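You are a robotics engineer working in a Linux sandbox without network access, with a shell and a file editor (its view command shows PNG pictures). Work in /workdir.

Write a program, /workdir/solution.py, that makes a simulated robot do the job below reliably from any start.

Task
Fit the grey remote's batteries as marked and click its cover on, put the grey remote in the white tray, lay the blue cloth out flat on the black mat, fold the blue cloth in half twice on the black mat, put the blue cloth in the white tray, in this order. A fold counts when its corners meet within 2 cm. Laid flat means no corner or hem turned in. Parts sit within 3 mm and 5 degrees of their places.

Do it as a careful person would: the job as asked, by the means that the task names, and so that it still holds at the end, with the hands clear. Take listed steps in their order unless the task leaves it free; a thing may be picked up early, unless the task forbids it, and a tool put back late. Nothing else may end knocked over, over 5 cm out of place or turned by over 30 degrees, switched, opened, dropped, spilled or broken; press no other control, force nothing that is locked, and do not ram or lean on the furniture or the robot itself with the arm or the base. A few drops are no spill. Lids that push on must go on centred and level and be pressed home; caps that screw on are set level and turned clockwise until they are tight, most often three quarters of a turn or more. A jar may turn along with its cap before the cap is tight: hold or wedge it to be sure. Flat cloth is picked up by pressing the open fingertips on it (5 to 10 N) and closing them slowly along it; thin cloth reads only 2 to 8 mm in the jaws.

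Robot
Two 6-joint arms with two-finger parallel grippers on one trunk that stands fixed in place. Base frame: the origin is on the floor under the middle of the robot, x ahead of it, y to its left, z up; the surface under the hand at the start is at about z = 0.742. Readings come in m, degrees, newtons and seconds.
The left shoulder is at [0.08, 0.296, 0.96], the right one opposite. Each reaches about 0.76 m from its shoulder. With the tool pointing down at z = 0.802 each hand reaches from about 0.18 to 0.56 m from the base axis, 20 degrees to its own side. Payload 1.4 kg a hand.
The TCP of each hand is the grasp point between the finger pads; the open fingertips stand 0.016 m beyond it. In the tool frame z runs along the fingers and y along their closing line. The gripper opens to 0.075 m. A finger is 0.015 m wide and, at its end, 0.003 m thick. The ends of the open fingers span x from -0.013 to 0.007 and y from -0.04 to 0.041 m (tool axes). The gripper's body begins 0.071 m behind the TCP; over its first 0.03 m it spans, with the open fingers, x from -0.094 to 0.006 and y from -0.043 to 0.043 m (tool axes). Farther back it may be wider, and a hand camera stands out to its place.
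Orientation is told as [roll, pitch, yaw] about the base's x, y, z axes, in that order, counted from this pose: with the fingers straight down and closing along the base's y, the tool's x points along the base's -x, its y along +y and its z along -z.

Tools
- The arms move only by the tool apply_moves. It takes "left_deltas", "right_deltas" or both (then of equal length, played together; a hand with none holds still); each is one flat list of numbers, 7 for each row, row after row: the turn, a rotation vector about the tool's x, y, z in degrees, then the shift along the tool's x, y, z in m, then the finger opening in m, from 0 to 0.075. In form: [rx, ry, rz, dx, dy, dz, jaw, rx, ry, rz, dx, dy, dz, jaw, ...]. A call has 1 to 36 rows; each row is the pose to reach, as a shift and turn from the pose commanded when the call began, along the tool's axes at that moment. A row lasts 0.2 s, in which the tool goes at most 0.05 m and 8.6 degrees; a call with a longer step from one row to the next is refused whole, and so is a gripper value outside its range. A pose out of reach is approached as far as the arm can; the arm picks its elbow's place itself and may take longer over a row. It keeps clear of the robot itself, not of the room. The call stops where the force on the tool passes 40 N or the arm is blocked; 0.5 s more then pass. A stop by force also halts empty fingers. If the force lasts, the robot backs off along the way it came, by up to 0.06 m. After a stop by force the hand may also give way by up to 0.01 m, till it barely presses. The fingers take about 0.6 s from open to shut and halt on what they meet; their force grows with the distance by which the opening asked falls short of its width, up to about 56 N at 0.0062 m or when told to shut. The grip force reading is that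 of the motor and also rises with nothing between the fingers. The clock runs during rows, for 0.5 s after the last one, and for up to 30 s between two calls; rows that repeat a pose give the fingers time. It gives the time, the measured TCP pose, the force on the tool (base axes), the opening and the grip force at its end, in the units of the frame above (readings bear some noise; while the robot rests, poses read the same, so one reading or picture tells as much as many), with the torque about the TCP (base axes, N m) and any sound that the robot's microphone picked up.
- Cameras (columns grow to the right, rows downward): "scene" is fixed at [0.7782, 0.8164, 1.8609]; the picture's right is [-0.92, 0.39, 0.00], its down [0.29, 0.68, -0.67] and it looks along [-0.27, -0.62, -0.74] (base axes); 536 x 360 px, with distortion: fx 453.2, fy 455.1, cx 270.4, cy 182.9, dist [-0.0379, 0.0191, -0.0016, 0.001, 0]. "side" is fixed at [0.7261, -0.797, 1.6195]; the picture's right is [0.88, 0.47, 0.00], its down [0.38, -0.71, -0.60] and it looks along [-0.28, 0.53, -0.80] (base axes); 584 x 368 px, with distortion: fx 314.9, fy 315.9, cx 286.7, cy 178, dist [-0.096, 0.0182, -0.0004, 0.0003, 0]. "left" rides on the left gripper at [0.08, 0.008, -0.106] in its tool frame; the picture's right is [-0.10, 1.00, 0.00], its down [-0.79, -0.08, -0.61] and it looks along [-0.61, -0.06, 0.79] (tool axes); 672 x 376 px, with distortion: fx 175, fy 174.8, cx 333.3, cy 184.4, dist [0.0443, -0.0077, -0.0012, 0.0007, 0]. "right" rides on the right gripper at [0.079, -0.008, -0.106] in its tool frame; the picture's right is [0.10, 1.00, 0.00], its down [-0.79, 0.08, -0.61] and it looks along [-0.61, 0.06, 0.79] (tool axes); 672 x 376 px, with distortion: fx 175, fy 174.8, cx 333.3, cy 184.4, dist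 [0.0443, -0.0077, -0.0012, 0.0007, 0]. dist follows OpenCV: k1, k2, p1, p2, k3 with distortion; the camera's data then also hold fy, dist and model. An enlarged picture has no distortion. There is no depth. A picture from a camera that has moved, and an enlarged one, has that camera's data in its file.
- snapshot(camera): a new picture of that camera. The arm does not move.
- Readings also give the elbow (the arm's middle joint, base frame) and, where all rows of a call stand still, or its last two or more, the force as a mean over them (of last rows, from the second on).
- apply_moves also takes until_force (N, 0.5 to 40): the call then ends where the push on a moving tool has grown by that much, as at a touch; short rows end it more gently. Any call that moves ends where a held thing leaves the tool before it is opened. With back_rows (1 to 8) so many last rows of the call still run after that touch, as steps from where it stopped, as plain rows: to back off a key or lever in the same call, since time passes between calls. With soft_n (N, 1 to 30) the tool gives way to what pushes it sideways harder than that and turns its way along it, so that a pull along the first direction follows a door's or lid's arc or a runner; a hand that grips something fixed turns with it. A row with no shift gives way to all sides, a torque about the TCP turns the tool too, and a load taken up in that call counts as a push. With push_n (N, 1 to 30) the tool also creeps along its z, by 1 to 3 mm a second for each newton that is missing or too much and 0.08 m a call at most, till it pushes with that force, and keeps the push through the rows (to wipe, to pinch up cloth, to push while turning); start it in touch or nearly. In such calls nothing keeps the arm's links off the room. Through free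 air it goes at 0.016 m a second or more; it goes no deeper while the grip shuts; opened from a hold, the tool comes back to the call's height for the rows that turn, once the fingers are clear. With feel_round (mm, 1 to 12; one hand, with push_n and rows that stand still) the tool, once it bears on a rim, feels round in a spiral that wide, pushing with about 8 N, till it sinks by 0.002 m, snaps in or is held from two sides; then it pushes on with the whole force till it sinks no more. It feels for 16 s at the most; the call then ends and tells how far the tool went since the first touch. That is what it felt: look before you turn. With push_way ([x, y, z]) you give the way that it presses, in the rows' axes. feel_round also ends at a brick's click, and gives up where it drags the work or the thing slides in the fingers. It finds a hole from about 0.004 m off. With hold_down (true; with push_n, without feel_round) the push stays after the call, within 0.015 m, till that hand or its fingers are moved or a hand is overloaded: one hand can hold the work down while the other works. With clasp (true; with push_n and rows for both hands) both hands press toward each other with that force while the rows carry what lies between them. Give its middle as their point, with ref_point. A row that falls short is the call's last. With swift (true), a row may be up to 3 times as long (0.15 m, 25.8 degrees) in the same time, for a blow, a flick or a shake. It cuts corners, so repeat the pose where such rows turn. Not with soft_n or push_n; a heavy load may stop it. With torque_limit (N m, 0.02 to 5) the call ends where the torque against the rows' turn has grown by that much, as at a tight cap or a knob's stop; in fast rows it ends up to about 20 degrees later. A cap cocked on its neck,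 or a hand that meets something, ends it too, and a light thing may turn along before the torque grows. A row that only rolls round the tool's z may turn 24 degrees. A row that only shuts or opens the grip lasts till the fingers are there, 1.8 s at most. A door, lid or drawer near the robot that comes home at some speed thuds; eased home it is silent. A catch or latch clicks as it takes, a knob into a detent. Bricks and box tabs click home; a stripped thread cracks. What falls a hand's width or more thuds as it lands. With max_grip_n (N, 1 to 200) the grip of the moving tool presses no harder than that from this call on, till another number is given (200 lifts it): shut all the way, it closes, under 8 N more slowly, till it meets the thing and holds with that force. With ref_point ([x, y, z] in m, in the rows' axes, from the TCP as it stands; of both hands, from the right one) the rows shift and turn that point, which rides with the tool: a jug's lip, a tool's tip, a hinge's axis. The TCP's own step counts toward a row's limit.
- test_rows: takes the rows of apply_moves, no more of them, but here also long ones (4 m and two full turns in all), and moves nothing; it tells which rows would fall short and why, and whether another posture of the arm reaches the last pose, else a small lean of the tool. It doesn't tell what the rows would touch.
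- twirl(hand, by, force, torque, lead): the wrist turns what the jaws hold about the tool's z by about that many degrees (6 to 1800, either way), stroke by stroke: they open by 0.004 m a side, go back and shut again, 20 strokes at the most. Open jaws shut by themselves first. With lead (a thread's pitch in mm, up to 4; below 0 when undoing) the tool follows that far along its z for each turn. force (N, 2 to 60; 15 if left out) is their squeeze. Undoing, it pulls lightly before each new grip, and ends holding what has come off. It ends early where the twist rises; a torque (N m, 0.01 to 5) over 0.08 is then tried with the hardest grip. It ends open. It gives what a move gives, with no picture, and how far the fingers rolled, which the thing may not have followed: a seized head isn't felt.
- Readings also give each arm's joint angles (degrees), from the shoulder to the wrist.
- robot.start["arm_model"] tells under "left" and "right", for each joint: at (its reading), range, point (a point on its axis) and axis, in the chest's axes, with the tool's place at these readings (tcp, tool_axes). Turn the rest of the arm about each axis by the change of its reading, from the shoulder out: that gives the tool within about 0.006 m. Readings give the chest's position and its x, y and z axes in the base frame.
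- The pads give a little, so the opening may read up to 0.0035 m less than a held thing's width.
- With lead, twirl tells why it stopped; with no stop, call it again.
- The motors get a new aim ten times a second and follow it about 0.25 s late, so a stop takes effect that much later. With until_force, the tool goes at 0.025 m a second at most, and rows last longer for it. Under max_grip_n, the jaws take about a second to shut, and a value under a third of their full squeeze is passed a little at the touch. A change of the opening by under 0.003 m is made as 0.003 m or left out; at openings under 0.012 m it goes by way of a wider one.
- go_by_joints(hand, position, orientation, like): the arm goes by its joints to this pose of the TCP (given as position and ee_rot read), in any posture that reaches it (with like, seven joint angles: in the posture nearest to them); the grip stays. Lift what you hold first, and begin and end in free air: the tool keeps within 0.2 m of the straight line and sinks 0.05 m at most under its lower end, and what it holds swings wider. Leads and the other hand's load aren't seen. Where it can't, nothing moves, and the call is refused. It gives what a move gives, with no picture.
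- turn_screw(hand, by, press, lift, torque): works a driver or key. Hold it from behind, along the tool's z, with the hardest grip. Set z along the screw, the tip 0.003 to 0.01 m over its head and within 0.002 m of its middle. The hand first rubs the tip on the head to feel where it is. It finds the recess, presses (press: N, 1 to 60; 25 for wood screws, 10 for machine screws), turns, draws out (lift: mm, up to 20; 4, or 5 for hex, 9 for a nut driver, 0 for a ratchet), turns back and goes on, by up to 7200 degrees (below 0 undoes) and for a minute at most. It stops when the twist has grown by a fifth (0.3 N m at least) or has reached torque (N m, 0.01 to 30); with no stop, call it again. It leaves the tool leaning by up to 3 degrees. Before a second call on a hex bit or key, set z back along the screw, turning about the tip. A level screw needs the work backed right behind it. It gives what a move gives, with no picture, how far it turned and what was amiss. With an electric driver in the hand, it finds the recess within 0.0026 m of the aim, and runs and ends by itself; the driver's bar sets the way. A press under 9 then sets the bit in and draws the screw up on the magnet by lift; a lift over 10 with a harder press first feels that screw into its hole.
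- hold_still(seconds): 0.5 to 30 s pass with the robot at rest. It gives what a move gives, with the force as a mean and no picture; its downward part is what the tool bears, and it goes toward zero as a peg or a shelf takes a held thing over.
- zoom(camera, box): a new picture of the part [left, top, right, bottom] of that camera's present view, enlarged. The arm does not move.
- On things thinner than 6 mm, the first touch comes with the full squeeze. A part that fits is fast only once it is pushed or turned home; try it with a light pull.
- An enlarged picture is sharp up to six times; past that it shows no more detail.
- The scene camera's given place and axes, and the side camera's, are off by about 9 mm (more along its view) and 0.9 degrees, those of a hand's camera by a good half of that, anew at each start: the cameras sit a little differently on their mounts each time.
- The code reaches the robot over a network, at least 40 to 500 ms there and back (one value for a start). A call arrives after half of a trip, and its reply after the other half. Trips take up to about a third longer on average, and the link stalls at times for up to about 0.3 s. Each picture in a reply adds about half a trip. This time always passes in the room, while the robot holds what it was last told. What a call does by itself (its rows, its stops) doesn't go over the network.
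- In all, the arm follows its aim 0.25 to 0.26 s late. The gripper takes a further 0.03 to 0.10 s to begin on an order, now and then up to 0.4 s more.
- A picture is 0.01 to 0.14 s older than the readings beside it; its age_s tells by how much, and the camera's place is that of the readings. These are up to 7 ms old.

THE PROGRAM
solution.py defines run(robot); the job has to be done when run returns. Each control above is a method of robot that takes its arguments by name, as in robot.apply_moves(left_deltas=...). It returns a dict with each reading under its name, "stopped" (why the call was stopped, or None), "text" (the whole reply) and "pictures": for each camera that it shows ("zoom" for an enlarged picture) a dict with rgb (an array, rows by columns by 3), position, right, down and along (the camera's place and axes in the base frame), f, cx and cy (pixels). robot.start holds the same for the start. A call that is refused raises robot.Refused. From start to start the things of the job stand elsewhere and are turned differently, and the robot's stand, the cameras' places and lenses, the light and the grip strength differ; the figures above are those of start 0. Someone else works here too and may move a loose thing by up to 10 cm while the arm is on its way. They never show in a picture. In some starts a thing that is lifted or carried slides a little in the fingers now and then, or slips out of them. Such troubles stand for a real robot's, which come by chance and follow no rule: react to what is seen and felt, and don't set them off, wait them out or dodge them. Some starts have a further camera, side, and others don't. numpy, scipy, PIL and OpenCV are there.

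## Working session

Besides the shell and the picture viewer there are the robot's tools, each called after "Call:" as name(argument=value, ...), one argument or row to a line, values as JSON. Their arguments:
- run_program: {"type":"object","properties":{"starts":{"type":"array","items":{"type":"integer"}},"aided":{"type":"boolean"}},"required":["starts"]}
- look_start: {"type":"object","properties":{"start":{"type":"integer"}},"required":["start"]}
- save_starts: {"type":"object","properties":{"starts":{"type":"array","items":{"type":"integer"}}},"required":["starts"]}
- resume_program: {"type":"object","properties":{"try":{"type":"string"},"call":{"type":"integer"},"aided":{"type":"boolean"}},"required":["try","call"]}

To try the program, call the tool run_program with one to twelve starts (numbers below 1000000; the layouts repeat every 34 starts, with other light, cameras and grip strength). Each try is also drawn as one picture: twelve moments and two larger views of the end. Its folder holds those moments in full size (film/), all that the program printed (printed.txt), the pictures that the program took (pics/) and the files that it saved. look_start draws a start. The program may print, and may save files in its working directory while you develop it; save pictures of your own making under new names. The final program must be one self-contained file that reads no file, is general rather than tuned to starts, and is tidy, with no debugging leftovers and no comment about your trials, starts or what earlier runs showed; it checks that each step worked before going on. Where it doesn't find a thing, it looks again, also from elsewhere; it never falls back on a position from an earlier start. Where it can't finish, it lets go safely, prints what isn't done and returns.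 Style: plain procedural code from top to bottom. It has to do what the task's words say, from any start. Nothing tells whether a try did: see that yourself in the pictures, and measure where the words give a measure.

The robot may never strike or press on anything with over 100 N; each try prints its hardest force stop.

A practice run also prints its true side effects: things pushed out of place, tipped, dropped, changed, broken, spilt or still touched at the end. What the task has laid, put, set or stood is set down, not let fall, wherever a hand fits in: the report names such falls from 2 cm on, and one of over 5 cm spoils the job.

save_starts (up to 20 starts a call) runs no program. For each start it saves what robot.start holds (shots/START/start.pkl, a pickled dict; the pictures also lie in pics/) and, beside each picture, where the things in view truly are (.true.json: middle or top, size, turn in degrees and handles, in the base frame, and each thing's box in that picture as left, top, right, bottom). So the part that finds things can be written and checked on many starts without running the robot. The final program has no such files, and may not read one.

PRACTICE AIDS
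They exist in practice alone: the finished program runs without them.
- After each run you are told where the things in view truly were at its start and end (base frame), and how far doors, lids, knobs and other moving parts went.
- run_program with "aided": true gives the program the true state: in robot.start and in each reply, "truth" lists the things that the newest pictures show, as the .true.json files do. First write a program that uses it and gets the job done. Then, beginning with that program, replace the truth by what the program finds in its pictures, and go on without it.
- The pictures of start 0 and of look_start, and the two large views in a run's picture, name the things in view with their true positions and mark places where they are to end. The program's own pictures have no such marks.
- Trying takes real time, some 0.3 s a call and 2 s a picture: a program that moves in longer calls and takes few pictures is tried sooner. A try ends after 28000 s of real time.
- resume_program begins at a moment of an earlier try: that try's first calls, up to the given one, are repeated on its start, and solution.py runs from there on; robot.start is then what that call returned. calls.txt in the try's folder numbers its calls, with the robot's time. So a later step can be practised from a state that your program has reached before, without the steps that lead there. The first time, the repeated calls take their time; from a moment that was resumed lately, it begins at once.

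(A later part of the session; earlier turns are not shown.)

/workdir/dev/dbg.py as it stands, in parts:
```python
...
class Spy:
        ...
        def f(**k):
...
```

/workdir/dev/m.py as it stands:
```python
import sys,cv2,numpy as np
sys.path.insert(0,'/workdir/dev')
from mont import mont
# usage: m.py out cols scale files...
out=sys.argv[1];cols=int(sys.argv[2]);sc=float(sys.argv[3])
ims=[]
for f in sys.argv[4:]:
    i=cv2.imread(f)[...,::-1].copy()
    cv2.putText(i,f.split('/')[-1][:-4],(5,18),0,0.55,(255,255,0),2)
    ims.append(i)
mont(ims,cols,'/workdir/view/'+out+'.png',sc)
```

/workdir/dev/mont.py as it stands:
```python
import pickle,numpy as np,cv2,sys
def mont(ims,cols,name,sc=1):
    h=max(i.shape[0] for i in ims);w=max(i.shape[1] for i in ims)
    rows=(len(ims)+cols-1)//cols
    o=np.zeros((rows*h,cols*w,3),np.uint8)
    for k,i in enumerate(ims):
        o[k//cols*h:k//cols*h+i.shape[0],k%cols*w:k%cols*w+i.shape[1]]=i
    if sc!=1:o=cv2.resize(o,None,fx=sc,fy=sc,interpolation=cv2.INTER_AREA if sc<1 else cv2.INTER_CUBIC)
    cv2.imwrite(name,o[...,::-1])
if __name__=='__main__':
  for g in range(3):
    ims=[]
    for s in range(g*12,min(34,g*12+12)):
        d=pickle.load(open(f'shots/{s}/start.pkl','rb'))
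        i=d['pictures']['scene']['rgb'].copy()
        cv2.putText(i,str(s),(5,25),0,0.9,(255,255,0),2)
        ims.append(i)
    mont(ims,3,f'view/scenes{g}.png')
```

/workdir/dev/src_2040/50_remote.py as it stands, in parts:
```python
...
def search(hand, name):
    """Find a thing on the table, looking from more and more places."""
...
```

```bash
cd /workdir; python3 dev/l4.py 137 72 73 74 75 76 78 79 80 81 83 | grep -v "apart\|nip " | cut -c1-100
```

```text
== 72
  start  R1 [573 225  -1] R2-1 [150  24  -1] L4 [700 374  -1] L3-4 [-114  -44   -1]
  now     z1  1 109,-107, 5|  28,  8, 3|  61, 12,13| D152 top 62 at [409  -9]
    MISHAP the cloth has moved
  now     z1  1 109,-107, 5|  28,  8, 3|  61, 12,13| D152 top 62 at [409  -9]
    MISHAP the cloth has moved
  now     z1 22  97, 19,17| -51,-24,18| -27,-49, 1| D154 top 58 at [488  -8]
  now     R2-1 [  32 -156    1] z1 1 L3-4 [-33  99   1] z4 1
  now     R2-1 [156 -82   1] z1 10 L3-4 [-193   66   10] z4 1
  now     R2-1 [282 -11   3] z1 1 L3-4 [-294    4    8] z4 1
  smoothed R2-1 [287   0   6] z1 1 L3-4 [-296   -2    5] z4 1
  now     R2-1 [287   0   6] z1 1 L3-4 [-296   -2    5] z4 1
  now     R2-1 [284 -16   1] z1 1 L3-4 [-273   24    6] z4 1
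  smoothed R2-1 [289 -11   1] z1 1 L3-4 [-275   22    6] z4 1
  now     R2-1 [289 -11   1] z1 1 L3-4 [-275   22    6] z4 1
  start  R1 [ 332 -225    3] R2-1 [-6 20  1] L4 [319  92  13] L3-4 [25 16  9]
  slid    R2-1 [-6 20  1] z1 3 L3-4 [20  3  9] z4 15
  slid    R2-1 [-6 20  1] z1 3 L3-4 [  3 -10   9] z4 11
  slid    R2-1 [0 2 3] z1 1 L3-4 [ 4 -7  6] z4 7
  taken   R2-1 [0 4 3] z1 2 L3-4 [ 5 -5 29] z4 28
    hem 0.032 left [320. 92. 744.] right [ 329. -230. 747.] end [ 354. -192. 747.]
  placed  z1  1   0,  3, 3|  -1, 19,24|  -5, 19,24| D30 top 34 at [ 332 -226]
  off     z1  1  -1,  3, 3|  -4, 12, 7|  -8, 21,10| D24 top 30 at [ 332 -226]
  stroked z1  1  -1,  1, 2|  -4,  8, 5|  -7, 20,10| D23 top 30 at [ 331 -225]
  swept2  z1  1  -1,  3, 3|  25,-27, 1|  36,-38,11| D55 top 26 at [ 332 -226]
  stroked z1  1  -1,  1, 2|  25,-26, 1|  28,-42,10| D52 top 30 at [ 331 -225]
  patted  z1  1  -1,  1, 2|  26,-26, 1|  28,-43,11| D53 top 30 at [ 331 -225]
  now     z1  1  -1,  1, 2|  26,-26, 1|  28,-43,11| D53 top 30 at [ 331 -225]
  taken   z1 15  -2, -5,17| -14,-21,32| -13,-20,35| D31 top 53 at [ 361 -233]
  placed  z1 13  -4, -4,17| -20,-16,32| -19,-16,35| D33 top 55 at [ 446 -488]
  off     z1  4  -4,  7, 3| -26,  3, 3| -22,-13, 3| D26 top 46 at [ 455 -496]
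  splayed z1  5 -24, 17, 3| -24,  2, 3| -17,-26, 3| D43 top 41 at [ 444 -488]
  ironed  z1  5 -28, 17, 3| -27, -1, 3| -22,-31, 3| D48 top 39 at [ 453 -478]
== 73
  start  R1 [ 326 -213    1] R2-1 [-2  0  2] L4 [331  99   1] L3-4 [-5  1 13]
  slid    R2-1 [-2  0  2] z1 1 L3-4 [-11  -7  10] z4 1
  slid    R2-1 [-2  0  2] z1 1 L3-4 [-13  -9   8] z4 1
  slid    R2-1 [-2  0  2] z1 1 L3-4 [-13 -14   8] z4 1
  taken   R2-1 [-3  0  2] z1 1 L3-4 [-22 -12  30] z4 25
    hem 0.038 left [327. 94. 744.] right [ 327. -212. 747.] end [ 353. -169. 747.]
  placed  z1  1  -2,  0, 2|  13, 24,22|  20, 39,30| D52 top 36 at [ 326 -212]
  off     z1  1  -2,  0, 2|  14, 21, 7|  13, 25,28| D39 top 35 at [ 326 -212]
  stroked z1  1  -4, -2, 1|  -3, 14, 4|  14, 25,20| D37 top 33 at [ 326 -212]
  swept2  z1  1  -4, -2, 1|  -2, 12, 4|  27, -5,13| D34 top 26 at [ 326 -212]
  stroked z1  1  -5, -2, 1|  -2, 12, 4|  28, -9,13| D37 top 28 at [ 326 -212]
  slid    z1  1  -5, -1, 1|  -6, 16, 4|  21, -2,15| D34 top 22 at [ 326 -212]
  slid    z1  1  -6,  0, 1| -16, 22, 1|   8, -1,16| D36 top 23 at [ 326 -212]
  patted  z1  1  -6,  0, 1| -16, 22, 2|   8,  0,16| D35 top 23 at [ 326 -212]
  now     z1  1  -6,  0, 1| -16, 22, 2|   8,  0,16| D35 top 23 at [ 326 -212]
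  taken   z1 16  -1, -1,34|   1,  5,27|   5,  4,43| D27 top 50 at [ 329 -202]
  placed  z1 14   0, -1,33|  -1,  4,26|   3,  4,42| D28 top 49 at [ 489 -485]
  off     z1  3   2, -7,22|  -9,  3,19|   3, -3,35| D32 top 43 at [ 496 -487]
  splayed z1  3  -2,  0, 4| -14,  8, 5|   1,  0,13| D18 top 28 at [ 516 -504]
  ironed  z1  3  -2,  0, 4|  -5,  4, 6|   5, -3,12| D13 top 25 at [ 522 -496]
== 74
  start  R1 [ 325 -270    1] R2-1 [ 2  4 18] L4 [336  47   1] L3-4 [-5 -4  6]
  slid    R2-1 [ 2  4 18] z1 1 L3-4 [-4 -7  8] z4 1
  taken   R2-1 [ 2  4 18] z1 1 L3-4 [ -9 -15  42] z4 10
    hem 0.037 left [338. 46. 744.] right [ 326. -271. 747.] end [ 354. -230. 747.]
  placed  z1  1   2,  4,18|   5, 15,33|  23, 51,28| D62 top 39 at [ 325 -270]
  off     z1  1  -2, -1, 4|  -4, -1, 6|   0, 13,23| D25 top 30 at [ 325 -270]
  stroked z1  1  -2, -1, 2|  -6, -1, 4|  -2,  3,12| D11 top 49 at [ 325 -270]
  swept2  z1  1  -2, -1, 3|  -6, -1, 4|   0,  1,12| D11 top 17 at [ 325 -270]
  stroked z1  1  -2, -1, 3|  -6, -4, 4|  -6, -3,11| D12 top 18 at [ 325 -270]
  slid    z1  1  -2, -1, 4|  -1, -2, 5|  -2,  0,10| D9 top 18 at [ 325 -270]
  patted  z1  1  -2, -1, 4|  -2, -2, 5|  -1,  0,11| D10 top 18 at [ 325 -270]
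  now     z1  1  -2, -1, 4|  -2, -2, 5|  -1,  0,11| D10 top 18 at [ 325 -270]
  taken   z1 25   2,  1,34|   0, -5,41|   7,  2,46| D22 top 52 at [ 328 -264]
  placed  z1 27   1,  1,35|  -2, -5,40|   6,  2,46| D20 top 52 at [ 409 -565]
  off     z1  3   6, -2,15|  -6,  4,26|   0,  9,36| D34 top 42 at [ 403 -571]
  splayed z1  3   3, -3, 3|  -7,  4,16|   2,  7,25| D24 top 25 at [ 399 -568]
  ironed  z1  3   3, -4, 3|  -8,  5,10|  -4,  2,18| D17 top 19 at [ 404 -562]
== 75
  start  R1 [ 331 -210    1] R2-1 [-5 -5 15] L4 [331 100   1] L3-4 [-3 -4 13]
  taken   R2-1 [-6 -6 15] z1 1 L3-4 [ -7 -16  45] z4 12
    hem 0.041 left [331. 97. 744.] right [ 331. -216. 747.] end [ 358. -170. 747.]
  placed  z1  1  -3, -3,13|   2, 23,39|   7, 55,27| D61 top 41 at [ 330 -213]
  off     z1  1  -3, -3,10|   5,  5,12|   8, 29,30| D41 top 31 at [ 330 -213]
  stroked z1  1  -6, -4, 2|   4,  6, 9|   5, 14,17| D25 top 30 at [ 330 -215]
  swept2  z1  1  -1, -9, 7|  45,-37, 1|  48,-50,21| D72 top 42 at [ 330 -215]
  stroked z1  1  -2,-44, 1|  45,-38, 1|  62,-78,14| D100 top 43 at [ 330 -216]
  slid    z1  1  -1,-44, 1|  46,-39, 1|  63,-78,13| D100 top 39 at [ 330 -216]
  slid    z1  1  -3,-33, 1|  46,-39, 1|  59,-73,14| D94 top 38 at [ 330 -216]
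  patted  z1  1  -3,-34, 1|  46,-39, 1|  59,-73,14| D94 top 38 at [ 330 -216]
  now     z1  1  -3,-34, 1|  46,-39, 1|  59,-73,14| D94 top 38 at [ 330 -216]
== 76
  start  R1 [ 343 -198    1] R2-1 [-17 -24   8] L4 [331 100   1] L3-4 [-4 -9  1]
  taken   R2-1 [-17 -24   8] z1 1 L3-4 [-12   2  22] z4 24
    hem 0.028 left [331. 99. 744.] right [ 330. -221. 747.] end [ 357. -187. 747.]
  placed  z1  1 -16,-22,15|  -9, 11,26|   2,  5,29| D35 top 35 at [ 343 -198]
  off     z1  1 -17,-24, 6| -16,-20,20| -21, -7,13| D31 top 38 at [ 343 -198]
  stroked z1  1 -17,-24, 1| -21,-23,15| -30, -7, 9| D34 top 38 at [ 343 -198]
  swept2  z1  1 -17,-24, 1| -20,-23,15| -32, -8, 9| D33 top 20 at [ 343 -198]
  stroked z1  1 -18,-25, 1| -25,-28, 8| -31,-15, 6| D38 top 19 at [ 343 -198]
  slid    z1  1 -10,-24, 2| -11,-25,12| -14,-16,11| D29 top 20 at [ 343 -198]
  patted  z1  1 -10,-24, 1| -12,-26,10| -13,-17,11| D30 top 20 at [ 343 -198]
  now     z1  1 -10,-24, 1| -12,-26,10| -13,-17,11| D30 top 20 at [ 343 -198]
  taken   z1 16 -15,-19,16| -19,-19,34| -17,-19,48| D40 top 59 at [ 355 -198]
  placed  z1 13 -14,-19,13| -19,-19,30| -17,-19,45| D40 top 56 at [ 495 -512]
  off     z1  3 -11,-30, 3| -19,-32, 8| -24,-29,20| D41 top 44 at [ 493 -506]
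  splayed z1  3 -13,-32, 3| -21,-33, 3| -27,-26, 3| D39 top 35 at [ 496 -506]
  ironed  z1  3 -15,-33, 3| -24,-35, 3| -32,-29, 3| D43 top 31 at [ 498 -506]
== 78
  start  R1 [ 365 -208    4] R2-1 [-7 -4  4] L4 [367 105   1] L3-4 [16 -8 15]
  slid    R2-1 [-7 -5  3] z1 3 L3-4 [ -9 -15  17] z4 1
  taken   R2-1 [-7 -5  3] z1 3 L3-4 [-19  -6  33] z4 38
    hem 0.038 left [367. 102. 744.] right [ 359. -218. 747.] end [ 388. -176. 747.]
  placed  z1  5  -6, -6, 6|  -8, 13,10|   3, 21,37| D42 top 39 at [ 365 -208]
  off     z1  5  -6, -6, 6|  -9, 12, 1|  -9,  8,21| D20 top 30 at [ 365 -208]
  stroked z1  4  -6, -7, 6|  -9, 12, 1| -15, 10,20| D24 top 30 at [ 365 -208]
  swept2  z1  3  -5, -7, 5|  -9, 13, 1|  -9, -3,16| D21 top 24 at [ 365 -209]
  stroked z1  2  -5, -7, 4| -10, 11, 1| -12, -8,14| D23 top 24 at [ 365 -209]
  patted  z1  2  -5, -7, 5| -14,  5, 1| -12, -7,10| D16 top 24 at [ 365 -209]
  now     z1  2  -5, -7, 5| -14,  5, 1| -12, -7,10| D16 top 24 at [ 365 -209]
  taken   z1 23  -2, -4,30|  -2, -2,35|  -5, -9,52| D30 top 52 at [ 364 -200]
  placed  R2-1 [ -76 -205   31] z1 -1 L3-4 [ 3  7 36] z4 54
  off     R2-1 [ -63 -221    7] z1 -1 L3-4 [ 4 15  6] z4 10
  splayed R2-1 [ -43 -234    3] z1 1 L3-4 [2 5 5] z4 3
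  ironed  R2-1 [ -53 -251    3] z1 4 L3-4 [ 1  2 20] z4 10
    MISHAP the cloth does not lie in the tray
  now     R2-1 [ -53 -251    3] z1 4 L3-4 [ 1  2 20] z4 10
== 79
  start  R1 [ 367 -253    1] R2-1 [-4 -5  8] L4 [371  63   5] L3-4 [ -1 -13  16]
  slid    R2-1 [-7 -2  7] z1 1 L3-4 [-2 -7 16] z4 4
  taken   R2-1 [-9  1  6] z1 1 L3-4 [  1 -10  35] z4 31
    hem 0.036 left [372. 63. 744.] right [ 361. -255. 747.] end [ 389. -215. 747.]
  placed  z1  1  -8,  1, 9| -15, 24,29| -11, 27,32| D42 top 34 at [ 367 -253]
  off     z1  1  -8,  0, 7| -21, 19, 1| -18, 29, 4| D34 top 24 at [ 367 -253]
  stroked z1  1  -8, -1, 7| -23, 19, 1| -21, 32, 3| D38 top 24 at [ 367 -253]
  swept2  z1  1  -7, -2, 7| -23, 19, 1| -21, 31, 3| D37 top 21 at [ 367 -253]
  stroked z1  1  -9, -5, 5| -24, 19, 1| -23, 26, 3| D34 top 21 at [ 367 -253]
  slid    z1  1   0,-17, 5| -12, -1, 2|  -7, -2, 5| D20 top 23 at [ 367 -253]
  patted  z1  1   1,-17, 5| -12, -2, 2|  -6, -3, 5| D20 top 23 at [ 367 -253]
  now     z1  1   1,-17, 5| -12, -2, 2|  -6, -3, 5| D20 top 23 at [ 367 -253]
  taken   z1 16  -5, -9,17|  -4, -5,32|  -6, -7,38| D23 top 45 at [ 375 -253]
  placed  z1 -1 -77,-188,16| -76,-185,31| -78,-186,36| D205 top 47 at [ 511 -382]
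  off     z1 -1 -79,-188, 3| -81,-186, 8| -84,-185,10| D203 top 43 at [ 512 -382]
  splayed R2-1 [ -61 -209    3] z1 -1 L3-4 [7 3 3] z4 3
  ironed  R2-1 [ -52 -202    3] z1 -1 L3-4 [12  1  3] z4 3
    MISHAP the cloth does not lie in the tray
  now     R2-1 [ -52 -202    3] z1 -1 L3-4 [12  1  3] z4 3
== 80
  start  R1 [ 328 -220    4] R2-1 [-3  3  9] L4 [336  94  11] L3-4 [-14   0  10]
  slid    R2-1 [-3  3  9] z1 4 L3-4 [-11  -3   7] z4 10
  slid    R2-1 [-3  3  9] z1 4 L3-4 [-14  -4   8] z4 12
  slid    R2-1 [-3  3  9] z1 4 L3-4 [-15  -7   7] z4 12
  taken   R2-1 [-3  3  9] z1 4 L3-4 [-26  -5  32] z4 31
    hem 0.032 left [325. 85. 744.] right [ 329. -218. 747.] end [ 356. -181. 747.]
  placed  z1  4  -2,  3, 9|   0, 26,28|  26, 29,32| D47 top 38 at [ 328 -220]
  off     z1  3  -3,  2, 7|   1,  9,10|   6, 21,15| D24 top 26 at [ 328 -220]
  stroked z1  3  -3,  2, 7|   0,  6,11|   0, 22, 8| D22 top 24 at [ 328 -220]
  swept2  z1  3  -3,  2, 6|   0,  5,11|  -1, 20, 9| D20 top 22 at [ 328 -220]
  stroked z1  3  -3,  2, 6|   0,  3,11|  -4, 20, 8| D21 top 22 at [ 328 -220]
  slid    z1  3   3,-12, 6|   7,-13,13|   1,  2, 9| D17 top 22 at [ 328 -220]
  slid    z1  3   2,-10, 5|   5,-11,12|   0,  5, 9| D17 top 22 at [ 328 -220]
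  patted  z1  3   2,-10, 5|   5,-11,12|   0,  4, 9| D16 top 22 at [ 328 -220]
  now     z1  3   2,-10, 5|   5,-11,12|   0,  4, 9| D16 top 22 at [ 328 -220]
  taken   z1 29  -5, -6,33|   2,  0,32|   9, 12,45| D25 top 50 at [ 335 -221]
  placed  z1 28  -4, -7,32|   2,  0,32|   8, 12,44| D25 top 50 at [ 332 -532]
  off     z1  7   3, -8, 6|  19, -3,14|  14,  7,22| D24 top 37 at [ 320 -535]
  splayed z1  5  -1, -9, 5|   7, -6,16|   6,  7,16| D20 top 37 at [ 331 -542]
  ironed  z1  4  -1, -8, 5|   6, -5, 9|   7,  3,10| D14 top 36 at [ 335 -534]
== 81
  start  R1 [ 326 -212    7] R2-1 [-3  2  9] L4 [346  93  12] L3-4 [-12   9  20]
  slid    R2-1 [-3  2  9] z1 7 L3-4 [-17   6  19] z4 11
  slid    R2-1 [-3  2  9] z1 7 L3-4 [-24   2  13] z4 4
  slid    R2-1 [-3  2  9] z1 7 L3-4 [-32  -8  14] z4 12
  taken   R2-1 [-2  2  9] z1 6 L3-4 [ -9 -15  30] z4 25
    hem 0.034 left [323. 77. 744.] right [ 327. -211. 747.] end [ 355. -173. 747.]
  placed  z1  6  -2,  2, 8|   6, 18, 6|  18, 35,24| D43 top 41 at [ 325 -211]
  off     z1  6  -2,  1, 8|   6, 18, 6|  16, 27,15| D32 top 35 at [ 325 -211]
  stroked z1  6  -3,  0, 8|   4,  8,10|   4, 27,11| D28 top 28 at [ 325 -211]
  swept2  z1  6  -3,  0, 8|   4,  4,10|   3, 23,11| D23 top 24 at [ 325 -211]
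  stroked z1  5  -2,  1, 7|   4,  0, 8|   2, 14, 9| D14 top 26 at [ 325 -211]
  slid    z1  5  -2,  0, 7|   5, -5, 8|   5,  3,10| D8 top 25 at [ 325 -211]
  patted  z1  5  -2,  0, 7|   6, -5, 7|   5,  3,10| D9 top 25 at [ 325 -211]
  now     z1  5  -2,  0, 7|   6, -5, 7|   5,  3,10| D9 top 25 at [ 325 -211]
  taken   z1 37  -9,-11,41|  -8, -4,54|  -5,  1,56| D19 top 56 at [ 344 -196]
  placed  z1 37  -9,-10,41|  -7, -3,54|  -3,  1,56| D19 top 56 at [ 416 -506]
  off     z1 16 -16,  1, 7|  -8, -7,19|  -7, -3,26| D21 top 44 at [ 414 -516]
  splayed z1  6 -23, -2, 5| -15, -7,12| -19,  0,11| D23 top 34 at [ 431 -526]
  ironed  z1  6 -24, -1, 3| -22, -6, 9| -24, -3, 9| D24 top 31 at [ 437 -517]
== 83
  start  R1 [ 348 -310    1] R2-1 [-3 -1  5] L4 [366   7   1] L3-4 [-9 -2  1]
  slid    R2-1 [-3 -1  5] z1 1 L3-4 [-6 -6  1] z4 1
  taken   R2-1 [-3  0  5] z1 1 L3-4 [ -7 -16  35] z4 28
    hem 0.035 left [362. 1. 744.] right [ 346. -312. 747.] end [ 375. -273. 747.]
  placed  z1  1  -4,  1, 7|  15, 17,24|   8, 35,33| D48 top 39 at [ 348 -310]
  off     z1  1  -4,  1, 2|  -9,  2, 1|   0, 10,30| D31 top 39 at [ 348 -310]
  stroked z1  1  -4,  0, 4| -10,-19, 1|  -8,  4,19| D29 top 39 at [ 348 -310]
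  swept2  z1  1  -4,  0, 3| -10,-19, 1|  -8,  4,19| D29 top 34 at [ 348 -310]
  stroked z1  1  -4,  0, 3|  -8,-28, 1| -19, -1,11| D30 top 34 at [ 348 -310]
  slid    z1  1  -3,  0, 2|  -5,-10, 1|  -9, 11,23| D30 top 31 at [ 348 -310]
  patted  z1  1  -3,  0, 2|  -5,-17, 1| -11,  9,14| D29 top 31 at [ 348 -310]
  now     z1  1  -3,  0, 2|  -5,-17, 1| -11,  9,14| D29 top 31 at [ 348 -310]
```

```bash
cd /workdir; python3 dev/m.py out 4 0.95 runs/137_start72/s008.png runs/137_start72/s010.png runs/137_start72/s011.png runs/137_start75/s009.png runs/137_start76/s007.png runs/137_start76/s008.png runs/137_start79/s007.png runs/137_start80/s008.png runs/137_start81/s009.png runs/137_start81/s011.png runs/137_start82/s008.png runs/137_start82/s010.png
```

```text
(no output)
```

View /workdir/view/out.png

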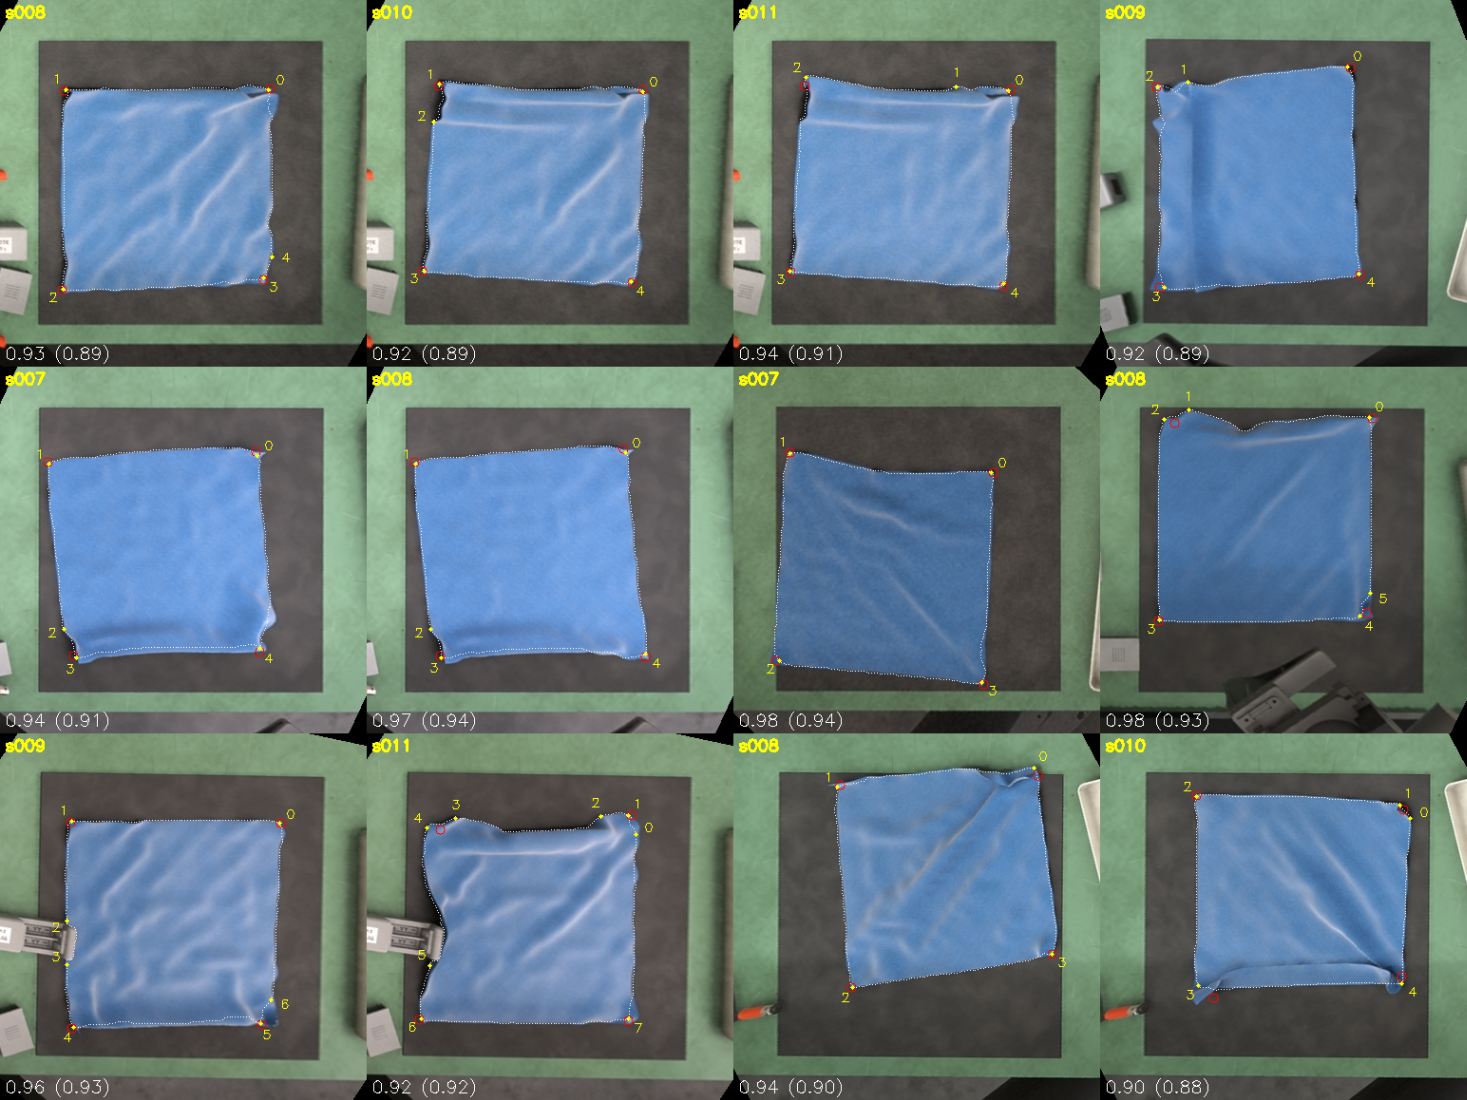

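```bash
cd /workdir; cat > dev/t31.py <<'E'
import re,glob,sys,numpy as np
for run in sys.argv[1:]:
    rows=[]
    for d in sorted(glob.glob('/workdir/runs/%s_start*'%run)):
        tw=None
        for l in open(d+'/log.txt'):
            if 'toward' in l and 'stroke' not in l:
                try: tw=int(l.split()[-1])
                except: pass
            m=re.search(r'now (\[\[.*?\]\]) open (\S+) top (\d+)',l)
            if m and tw:
                p=np.array(eval(m[1]));o=float(m[2])
                if o>.85:
                    r=np.argsort(p[:,0]);n,f=p[r[:2]],p[r[2:]];n=n[np.argsort(n[:,1])];f=f[np.argsort(f[:,1])]
                    held,free=(n,f) if tw>0 else (f,n)
                    rows.append((tw,o,int(m[3]),*np.linalg.norm((n-f)[:,:2],axis=1),np.linalg.norm((held[0]-held[1])[:2]),np.linalg.norm((free[0]-free[1])[:2]),*held[:,2]))
                tw=None
    r=np.array(rows)
    for t in (1,-1):
        q=r[r[:,0]==t];print(run,t,len(q),'open %.3f top %.0f | sides R %.0f L %.0f held %.0f free %.0f | z %.0f %.0f'%tuple(q[:,1:].mean(0)),'sides',np.sort(q[:,3:5].ravel()).round().astype(int).tolist())
E
python3 dev/t31.py 136 137
```

```text
136 1 16 open 0.948 top 19 | sides R 299 L 299 held 295 free 303 | z 6 3 sides [259, 272, 278, 286, 288, 289, 292, 293, 294, 294, 294, 297, 298, 299, 300, 300, 301, 303, 303, 303, 307, 307, 308, 308, 309, 309, 313, 314, 314, 314, 316, 318]
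136 -1 10 open 0.941 top 22 | sides R 305 L 292 held 285 free 304 | z 7 6 sides [276, 278, 281, 281, 284, 297, 298, 299, 299, 300, 300, 303, 305, 306, 306, 309, 311, 312, 313, 313]
137 1 13 open 0.935 top 22 | sides R 294 L 300 held 292 free 301 | z 10 9 sides [245, 248, 284, 287, 288, 288, 290, 294, 296, 297, 299, 299, 299, 303, 303, 304, 304, 305, 307, 308, 310, 311, 312, 313, 318, 318]
137 -1 12 open 0.926 top 23 | sides R 296 L 296 held 287 free 303 | z 8 7 sides [264, 274, 282, 282, 283, 284, 287, 292, 293, 294, 296, 296, 296, 298, 299, 303, 304, 305, 308, 311, 311, 312, 312, 315]
```

```bash
cd /workdir; for s in 72 75 74 83; do ls runs/137_start$s/m0*.png | tr '\n' ' ' | sed 's#runs/137_start##g'; echo; done; grep -n "swept2" -B6 -A3 runs/137_start75/log.txt | cut -c1-150
```

```text
72/m012.png 72/m013.png 72/m015.png 72/m016.png 72/m017.png 72/m018.png 72/m019.png 72/m020.png 72/m021.png 72/m022.png 72/m023.png 72/m024.png 72/m025.png 72/m026.png 72/m027.png 72/m028.png 72/m030.png 72/m031.png 72/m032.png 72/m033.png 72/m034.png 72/m035.png 72/m036.png 
75/m011.png 75/m012.png 75/m014.png 75/m015.png 75/m016.png 75/m017.png 75/m018.png 75/m019.png 75/m020.png 75/m021.png 75/m022.png 75/m023.png 75/m024.png 75/m025.png 75/m026.png 
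74/m011.png 74/m012.png 74/m014.png 74/m015.png 74/m016.png 74/m017.png 74/m018.png 74/m019.png 74/m020.png 74/m021.png 74/m022.png 74/m023.png 74/m024.png 74/m025.png 74/m026.png 74/m028.png 74/m029.png 74/m030.png 74/m031.png 74/m032.png 74/m033.png 74/m034.png 
83/m008.png 83/m009.png 83/m011.png 83/m012.png 83/m013.png 83/m014.png 83/m015.png 83/m016.png 83/m017.png 83/m018.png 83/m019.png 83/m020.png 83/m021.png 83/m022.png 83/m023.png 
88-[  703|1750] placed [[327, -216, 13], [330, -213, 1], [337, -158, 27], [332, -190, 39]] open 0.26 top 41 d [13, 35, 37, 44, 60, 61]
89-[  703|1753]   apart [113, 85, 38, 24, 13, 7, 0, -7, -5, -12, -26]
90-[  713|1779] swept [[326, -216, 13], [330, -213, 1], [337, -158, 27], [333, -191, 38]] open 0.26 top 41 d [13, 35, 36, 43, 61, 61]
91-[  722|1801] pinned [[326, -216, 12], [330, -213, 1], [337, -158, 28], [332, -191, 39]] open 0.27 top 41 d [12, 35, 37, 44, 61, 62]
92-[  726|1811] off [[327, -216, 10], [330, -213, 1], [338, -184, 30], [335, -208, 12]] open 0.27 top 31 d [10, 11, 13, 30, 39, 42]
93-[  737|1840] stroked [[324, -219, 2], [330, -215, 1], [335, -201, 17], [334, -209, 9]] open 0.27 top 30 d [7, 11, 11, 16, 22, 26]
94:[  749|1875] swept2 [[329, -224, 7], [330, -215, 1], [378, -265, 21], [375, -252, 1]] open 0.23 top 42 d [11, 24, 54, 58, 66, 72]
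95-[  771|1908] stroked [[328, -260, 1], [330, -216, 1], [392, -294, 14], [375, -254, 1]] open 0.19 top 43 d [44, 46, 47, 58, 73, 100]
96-[  782|1916]    top [10. 10.] true [[7, -11, 1], [8, 33, 1], [53, -4, 1]]
97-[  782|1916]   miss [10. 18.] [ True  True] [ -5. -35.]
```

```bash
cd /workdir; python3 dev/m.py out 4 0.7 runs/137_start72/m02[2-5].png runs/137_start75/m01[7-9].png runs/137_start75/m020.png runs/137_start74/m01[89].png runs/137_start74/m02[12].png runs/137_start83/m01[5689].png
```

```text
(no output)
```

View /workdir/view/out.png

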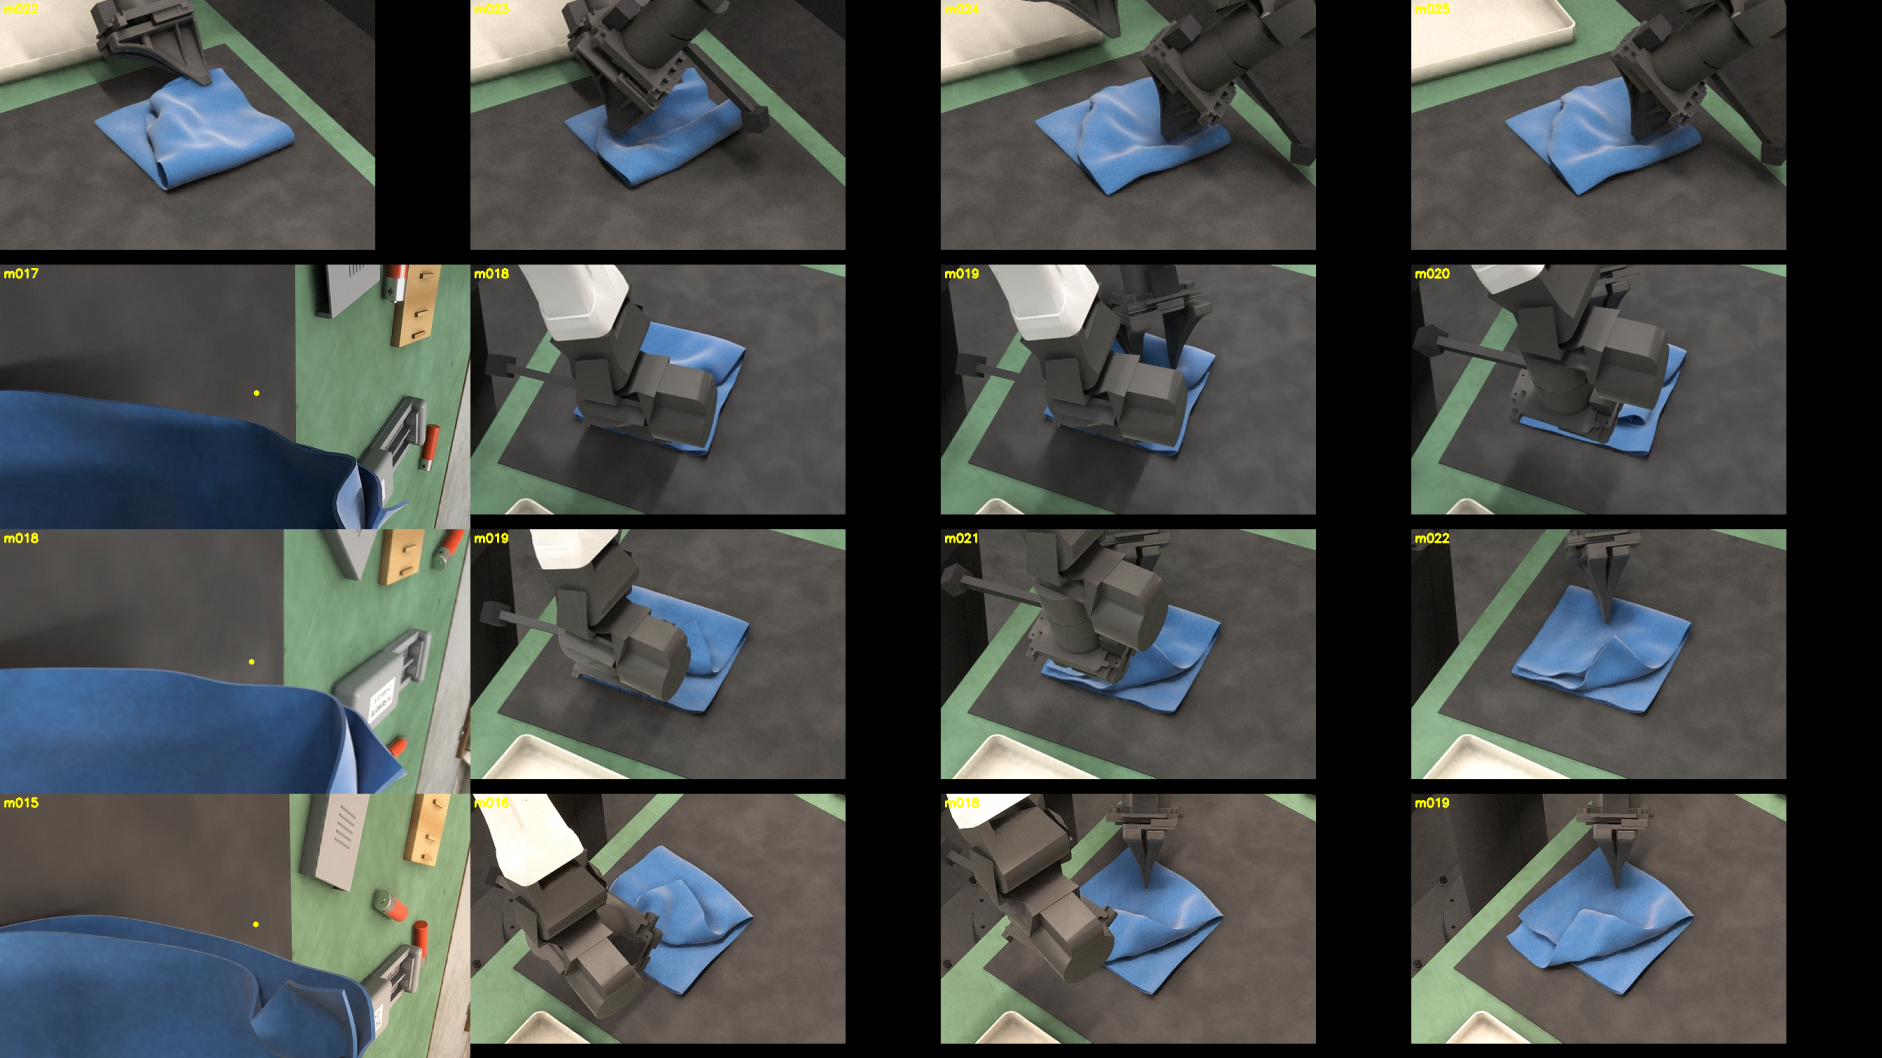

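```bash
cd /workdir; for s in 73 80 81 83 74; do grep -E "top|miss" runs/137_start$s/log.txt | grep -v "open" | head -8 | cut -c13-120; ls runs/137_start$s/h*.view | head -5| tr '\n' ' '; echo; done; head -c 600 runs/137_start75/calls.txt
```

```text
    top [4. 4.] true [[1, 2, 13], [6, 2, 1]]
   miss left [3. 2.] [3. 0.]
    top [ 2. 11.] true [[0, 7, 10], [11, 0, 1]]
   miss left [2. 2.] [-1.  0.]
    top [ 2. 12.] true [[-2, 10, 8], [11, 1, 1]]
   miss left [1. 2.] [-1.  0.]
    top [ 2. 17.] true [[-2, 15, 8], [11, 1, 1]]
   miss left [2. 1.] [-2.  0.]
runs/137_start73/h011.view runs/137_start73/h012.view runs/137_start73/h013.view runs/137_start73/h014.view runs/137_start73/h015.view 
    top [2. 5.] true [[-2, 4, 10], [12, 4, 11]]
   miss left [2. 1.] [0. 0.]
    top [2. 8.] true [[-1, 6, 7], [10, 3, 10]]
   miss left [2. 1.] [0. 0.]
    top [ 2. 10.] true [[-2, 8, 8], [12, 4, 12]]
   miss left [2. 1.] [0. 0.]
    top [ 1. 13.] true [[-2, 11, 7], [13, 4, 12]]
   miss left [1. 1.] [0. 0.]
runs/137_start80/h015.view runs/137_start80/h016.view runs/137_start80/h017.view runs/137_start80/h018.view runs/137_start80/h019.view 
    top [6. 4.] true [[0, 2, 20], [12, 11, 12]]
   miss left [3. 2.] [3. 0.]
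    top [5. 9.] true [[2, 6, 19], [19, 12, 11]]
   miss left [3. 1.] [3. 0.]
    top [ 4. 14.] true [[-1, 14, 13], [23, 15, 4]]
   miss left [ 3. -1.] [3. 0.]
    top [ 1. 26.] true [[-2, 23, 14], [30, 14, 12]]
   miss left [1. 1.] [0. 0.]
runs/137_start81/h018.view runs/137_start81/h019.view runs/137_start81/h020.view runs/137_start81/h021.view runs/137_start81/h022.view 
    STOP stopped in row 5 (left hand): the arm was blocked; the commanded pose is now the measured one [([0.
    STOP stopped in row 1 (left hand): the arm was blocked; the commanded pose is now the measured one [([0.
    STOP stopped in row 3 (left hand): the arm was blocked; the commanded pose is now the measured one [([0.
    STOP stopped in row 1 (left hand): the arm was blocked; the commanded pose is now the measured one [([0.
    STOP stopped in row 3 (left hand): the arm was blocked; the commanded pose is now the measured one [([0.
    STOP stopped in row 3 (left hand): the arm was blocked; the commanded pose is now the measured one [([0.
    STOP stopped in row 5 (left hand): the arm was blocked; the commanded pose is now the measured one [([0.
    top [3. 1.] true [[2, 2, 1], [11, -1, 1]]
runs/137_start83/h011.view runs/137_start83/h012.view runs/137_start83/h013.view runs/137_start83/h022.view runs/137_start83/h023.view 
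    top [4. 2.] true [[6, -1, 1], [1, 4, 6]]
   miss left [2. 4.] [0. 4.]
    top [3. 7.] true [[5, -1, 1], [1, 6, 8]]
   miss left [2. 9.] [0. 9.]
    top [5. 1.] true [[5, -1, 1], [6, 3, 18]]
   miss right [1. 1.] [ 0. -2.]
    top [1. 1.] true [[7, 4, 1], [1, 1, 11], [1, 0, 4], [5, 3, 2]]
   miss [0. 2.] [ True  True] [-7. -7.]
runs/137_start74/h014.view runs/137_start74/h015.view runs/137_start74/h016.view runs/137_start74/h025.view runs/137_start74/h026.view 
1 0.9 s go_by_joints
2 1.9 s go_by_joints
3 5.1 s apply_moves
4 5.4 s zoom
5 5.8 s zoom
6 6.3 s snapshot
7 6.7 s snapshot
8 8.2 s apply_moves
9 13.4 s apply_moves
10 13.7 s zoom
11 14.1 s zoom
12 14.6 s snapshot
13 15.0 s snapshot
14 21.9 s apply_moves
15 22.2 s zoom
16 22.6 s zoom
17 23.1 s snapshot
18 23.5 s snapshot
19 29.7 s apply_moves
20 29.9 s zoom
21 30.4 s zoom
22 30.8 s zoom
23 31.3 s zoom
24 32.0 s snapshot
25 32.5 s snapshot
26 32.9 s snapshot
27 33.3 s snapshot
28 33.8 s snapshot
29 36.6 s apply_moves
30 39.8 s apply_moves
31 40.1 s snapshot
32 40.6 s snapshot
33 41.0 s snapshot
3
```

```bash
cd /workdir; grep -h -B1 "STOP" runs/137_start*/log.txt | grep -v ">>" | sed -E 's/the commanded pose is now the measured one//; s/np.float64//g' | cut -c1-250 | head -30; grep -c STOP runs/137_start*/log.txt | tr '\n' ' '; grep -n "STOP" -B3 runs/137_start83/log.txt | grep -v "STOP\|>>" | cut -c1-110 | head -20; grep apart runs/137_start83/log.txt
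```

```text
[  298| 708]    STOP stopped in row 1 (left hand): the arm was blocked;  [([0.5598, 0.0364, 0.76], [0.7, 0.6, 1.4], [0.01, 0.0, -0.03], [21.8, 67.7, 0.0, 52.6, 39.7, 57.6, -54.5], array([ 21.,  70.,  49.,  43.,  57., -54.])), ([0.581, -0.1583, 0.7725
--
[  652|1853]    STOP stopped in row 5 (left hand): the arm was blocked;  [([0.3812, -0.199, 0.7743], [-0.2, 1.6, 1.8], [0.1, 0.01, 0.02], [56.4, 54.9, 0.0, 84.7, -8.8, 87.2, 1.1], array([56., 55., 84., -8., 87.,  1.])), ([0.3695, -0.2798, 0.7755], [-
--
[   33|  43]    STOP stopped in row 2 (left hand): the force on the tool passed its limit at 40 N (the readings are from after the stop);  [([0.6797, 0.3124, 0.8866], [5.9, 0.1, -1.9], [0.02, 0.07, -0.02], [-1.1, 64.9, 0.0, 31.4, 46.4, 89.8, -0.9], a
--
[  635|1640]    STOP stopped in row 1 (right hand): the arm was blocked;  [([0.6254, 0.1211, 0.7717], [0.2, -0.3, 0.1], [-0.02, 0.03, 0.01], [19.9, 75.7, 0.0, 32.5, 48.7, 88.2, -42.8], array([ 20.,  74.,  35.,  47.,  89., -43.])), ([0.6584, -0.1498, 
[  637|1645]    STOP stopped in row 3 (right hand): the arm was blocked;  [([0.6253, 0.121, 0.7717], [-1.5, 0.5, 0.2], [-0.03, 0.04, -0.04], [19.9, 75.7, 0.0, 32.5, 48.7, 88.2, -42.8], array([ 20.,  76.,  33.,  49.,  88., -43.])), ([0.6574, -0.1486, 
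[  639|1649]    STOP stopped in row 3 (right hand): the arm was blocked;  [([0.6253, 0.121, 0.7717], [-1.7, 0.9, -0.7], [-0.04, 0.0, -0.01], [19.9, 75.7, 0.0, 32.5, 48.7, 88.2, -42.8], array([ 20.,  76.,  33.,  49.,  88., -43.])), ([0.6556, -0.1465, 
[  641|1654]    STOP stopped in row 3 (right hand): the arm was blocked;  [([0.6253, 0.1208, 0.7717], [-1.8, 0.4, -0.2], [-0.01, 0.01, -0.01], [20.0, 75.7, 0.0, 32.5, 48.7, 88.2, -42.8], array([ 20.,  76.,  33.,  49.,  88., -43.])), ([0.6537, -0.1436
[  643|1658]    STOP stopped in row 3 (right hand): the arm was blocked;  [([0.6253, 0.1207, 0.7717], [-1.8, -0.1, -0.8], [-0.04, 0.01, -0.03], [20.0, 75.7, 0.0, 32.5, 48.7, 88.2, -42.8], array([ 20.,  76.,  33.,  49.,  88., -43.])), ([0.6509, -0.137
[  645|1662]    STOP stopped in row 3 (right hand): the arm was blocked;  [([0.6252, 0.1207, 0.7717], [-1.4, 0.8, 0.1], [-0.03, 0.05, -0.01], [20.0, 75.7, 0.0, 32.5, 48.7, 88.2, -42.8], array([ 20.,  76.,  33.,  49.,  88., -43.])), ([0.6496, -0.1356,
--
[   39|  57]    STOP stopped in row 5 (left hand): the arm was blocked;  [([0.7094, 0.2228, 0.7569], [0.7, 0.3, 1.6], [0.02, 0.07, 0.0], [7.1, 74.5, 0.0, 45.8, 15.0, 90.7, -2.9], array([ 7., 74., 46., 15., 91., -3.])), ([0.2804, -0.4128, 1.0037], [-0
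[   43|  68]    STOP stopped in row 1 (left hand): the arm was blocked;  [([0.7103, 0.2234, 0.7568], [-0.5, 0.3, 1.8], [0.03, 0.06, -0.01], [7.1, 74.7, 0.0, 45.6, 14.9, 90.8, -2.9], array([ 7., 74., 46., 15., 91., -3.])), ([0.2806, -0.4125, 1.0035], 
[   45|  72]    STOP stopped in row 3 (left hand): the arm was blocked;  [([0.7108, 0.2231, 0.7567], [-0.8, 0.1, 1.3], [0.01, 0.08, -0.01], [7.1, 74.7, 0.0, 45.7, 14.6, 90.8, -2.9], array([ 7., 75., 45., 15., 91., -3.])), ([0.2807, -0.4124, 1.0035], 
[   48|  82]    STOP stopped in row 1 (left hand): the arm was blocked;  [([0.7115, 0.223, 0.7566], [0.1, 0.0, 2.4], [0.02, 0.07, 0.05], [7.1, 75.0, 0.0, 45.1, 14.9, 90.7, -2.9], array([ 7., 75., 46., 15., 91., -3.])), ([0.2806, -0.4124, 1.0035], [0.
[   50|  88]    STOP stopped in row 3 (left hand): the arm was blocked;  [([0.7119, 0.2226, 0.7565], [1.8, -0.5, 2.1], [0.02, 0.07, -0.01], [7.2, 75.0, 0.0, 45.1, 14.7, 90.7, -2.9], array([ 7., 75., 45., 15., 91., -3.])), ([0.2806, -0.4124, 1.0035], 
[   52|  92]    STOP stopped in row 3 (left hand): the arm was blocked;  [([0.7125, 0.2232, 0.7566], [-1.9, -0.1, 1.8], [0.04, 0.04, -0.01], [7.1, 74.5, 0.0, 46.6, 13.1, 90.7, -2.9], array([ 7., 75., 45., 15., 91., -3.])), ([0.2807, -0.4124, 1.0035],
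--
[  321| 708]    STOP stopped in row 5 (left hand): the arm was blocked;  [([0.485, -0.1508, 0.7624], [-1.3, 2.0, 1.7], [0.01, 0.0, 0.02], [47.1, 63.5, 0.0, 67.1, 4.5, 90.7, -2.8], array([47., 63., 67.,  5., 91., -3.])), ([0.3864, -0.266, 0.824], [0.8
runs/137_start72/log.txt:0 runs/137_start73/log.txt:0 runs/137_start74/log.txt:0 runs/137_start75/log.txt:1 runs/137_start76/log.txt:0 runs/137_start77/log.txt:1 runs/137_start78/log.txt:1 runs/137_start79/log.txt:0 runs/137_start80/log.txt:0 runs/137_start81/log.txt:0 runs/137_start82/log.txt:6 runs/137_start83/log.txt:7 5-[   25|  30]   now [[607, 261, -1], [623, 150, -1], [756, 142, 0], [702, 296, 14]] open 0.26 top 61 d [102, 
6-[   25|  34] SURVEY 2 area 0.25 [(0, 150, 7), (1, 126, 2), (2, 128, 3), (3, 88, 4), (4, 133, 4), (5, 83, 4),
--
40-[  307| 696]   flaws [ 3. 13.  2. -1.] 3 sides [312. 317. 311. 313.] slack 9
41-[  307| 696]   rect [311. 305. 306. 307.] fill 1.05 box [ 4. 14.  8.  5.]
[  462|1023]   apart [119, 92, 45, 30, 17, 10, 7, -1]
```

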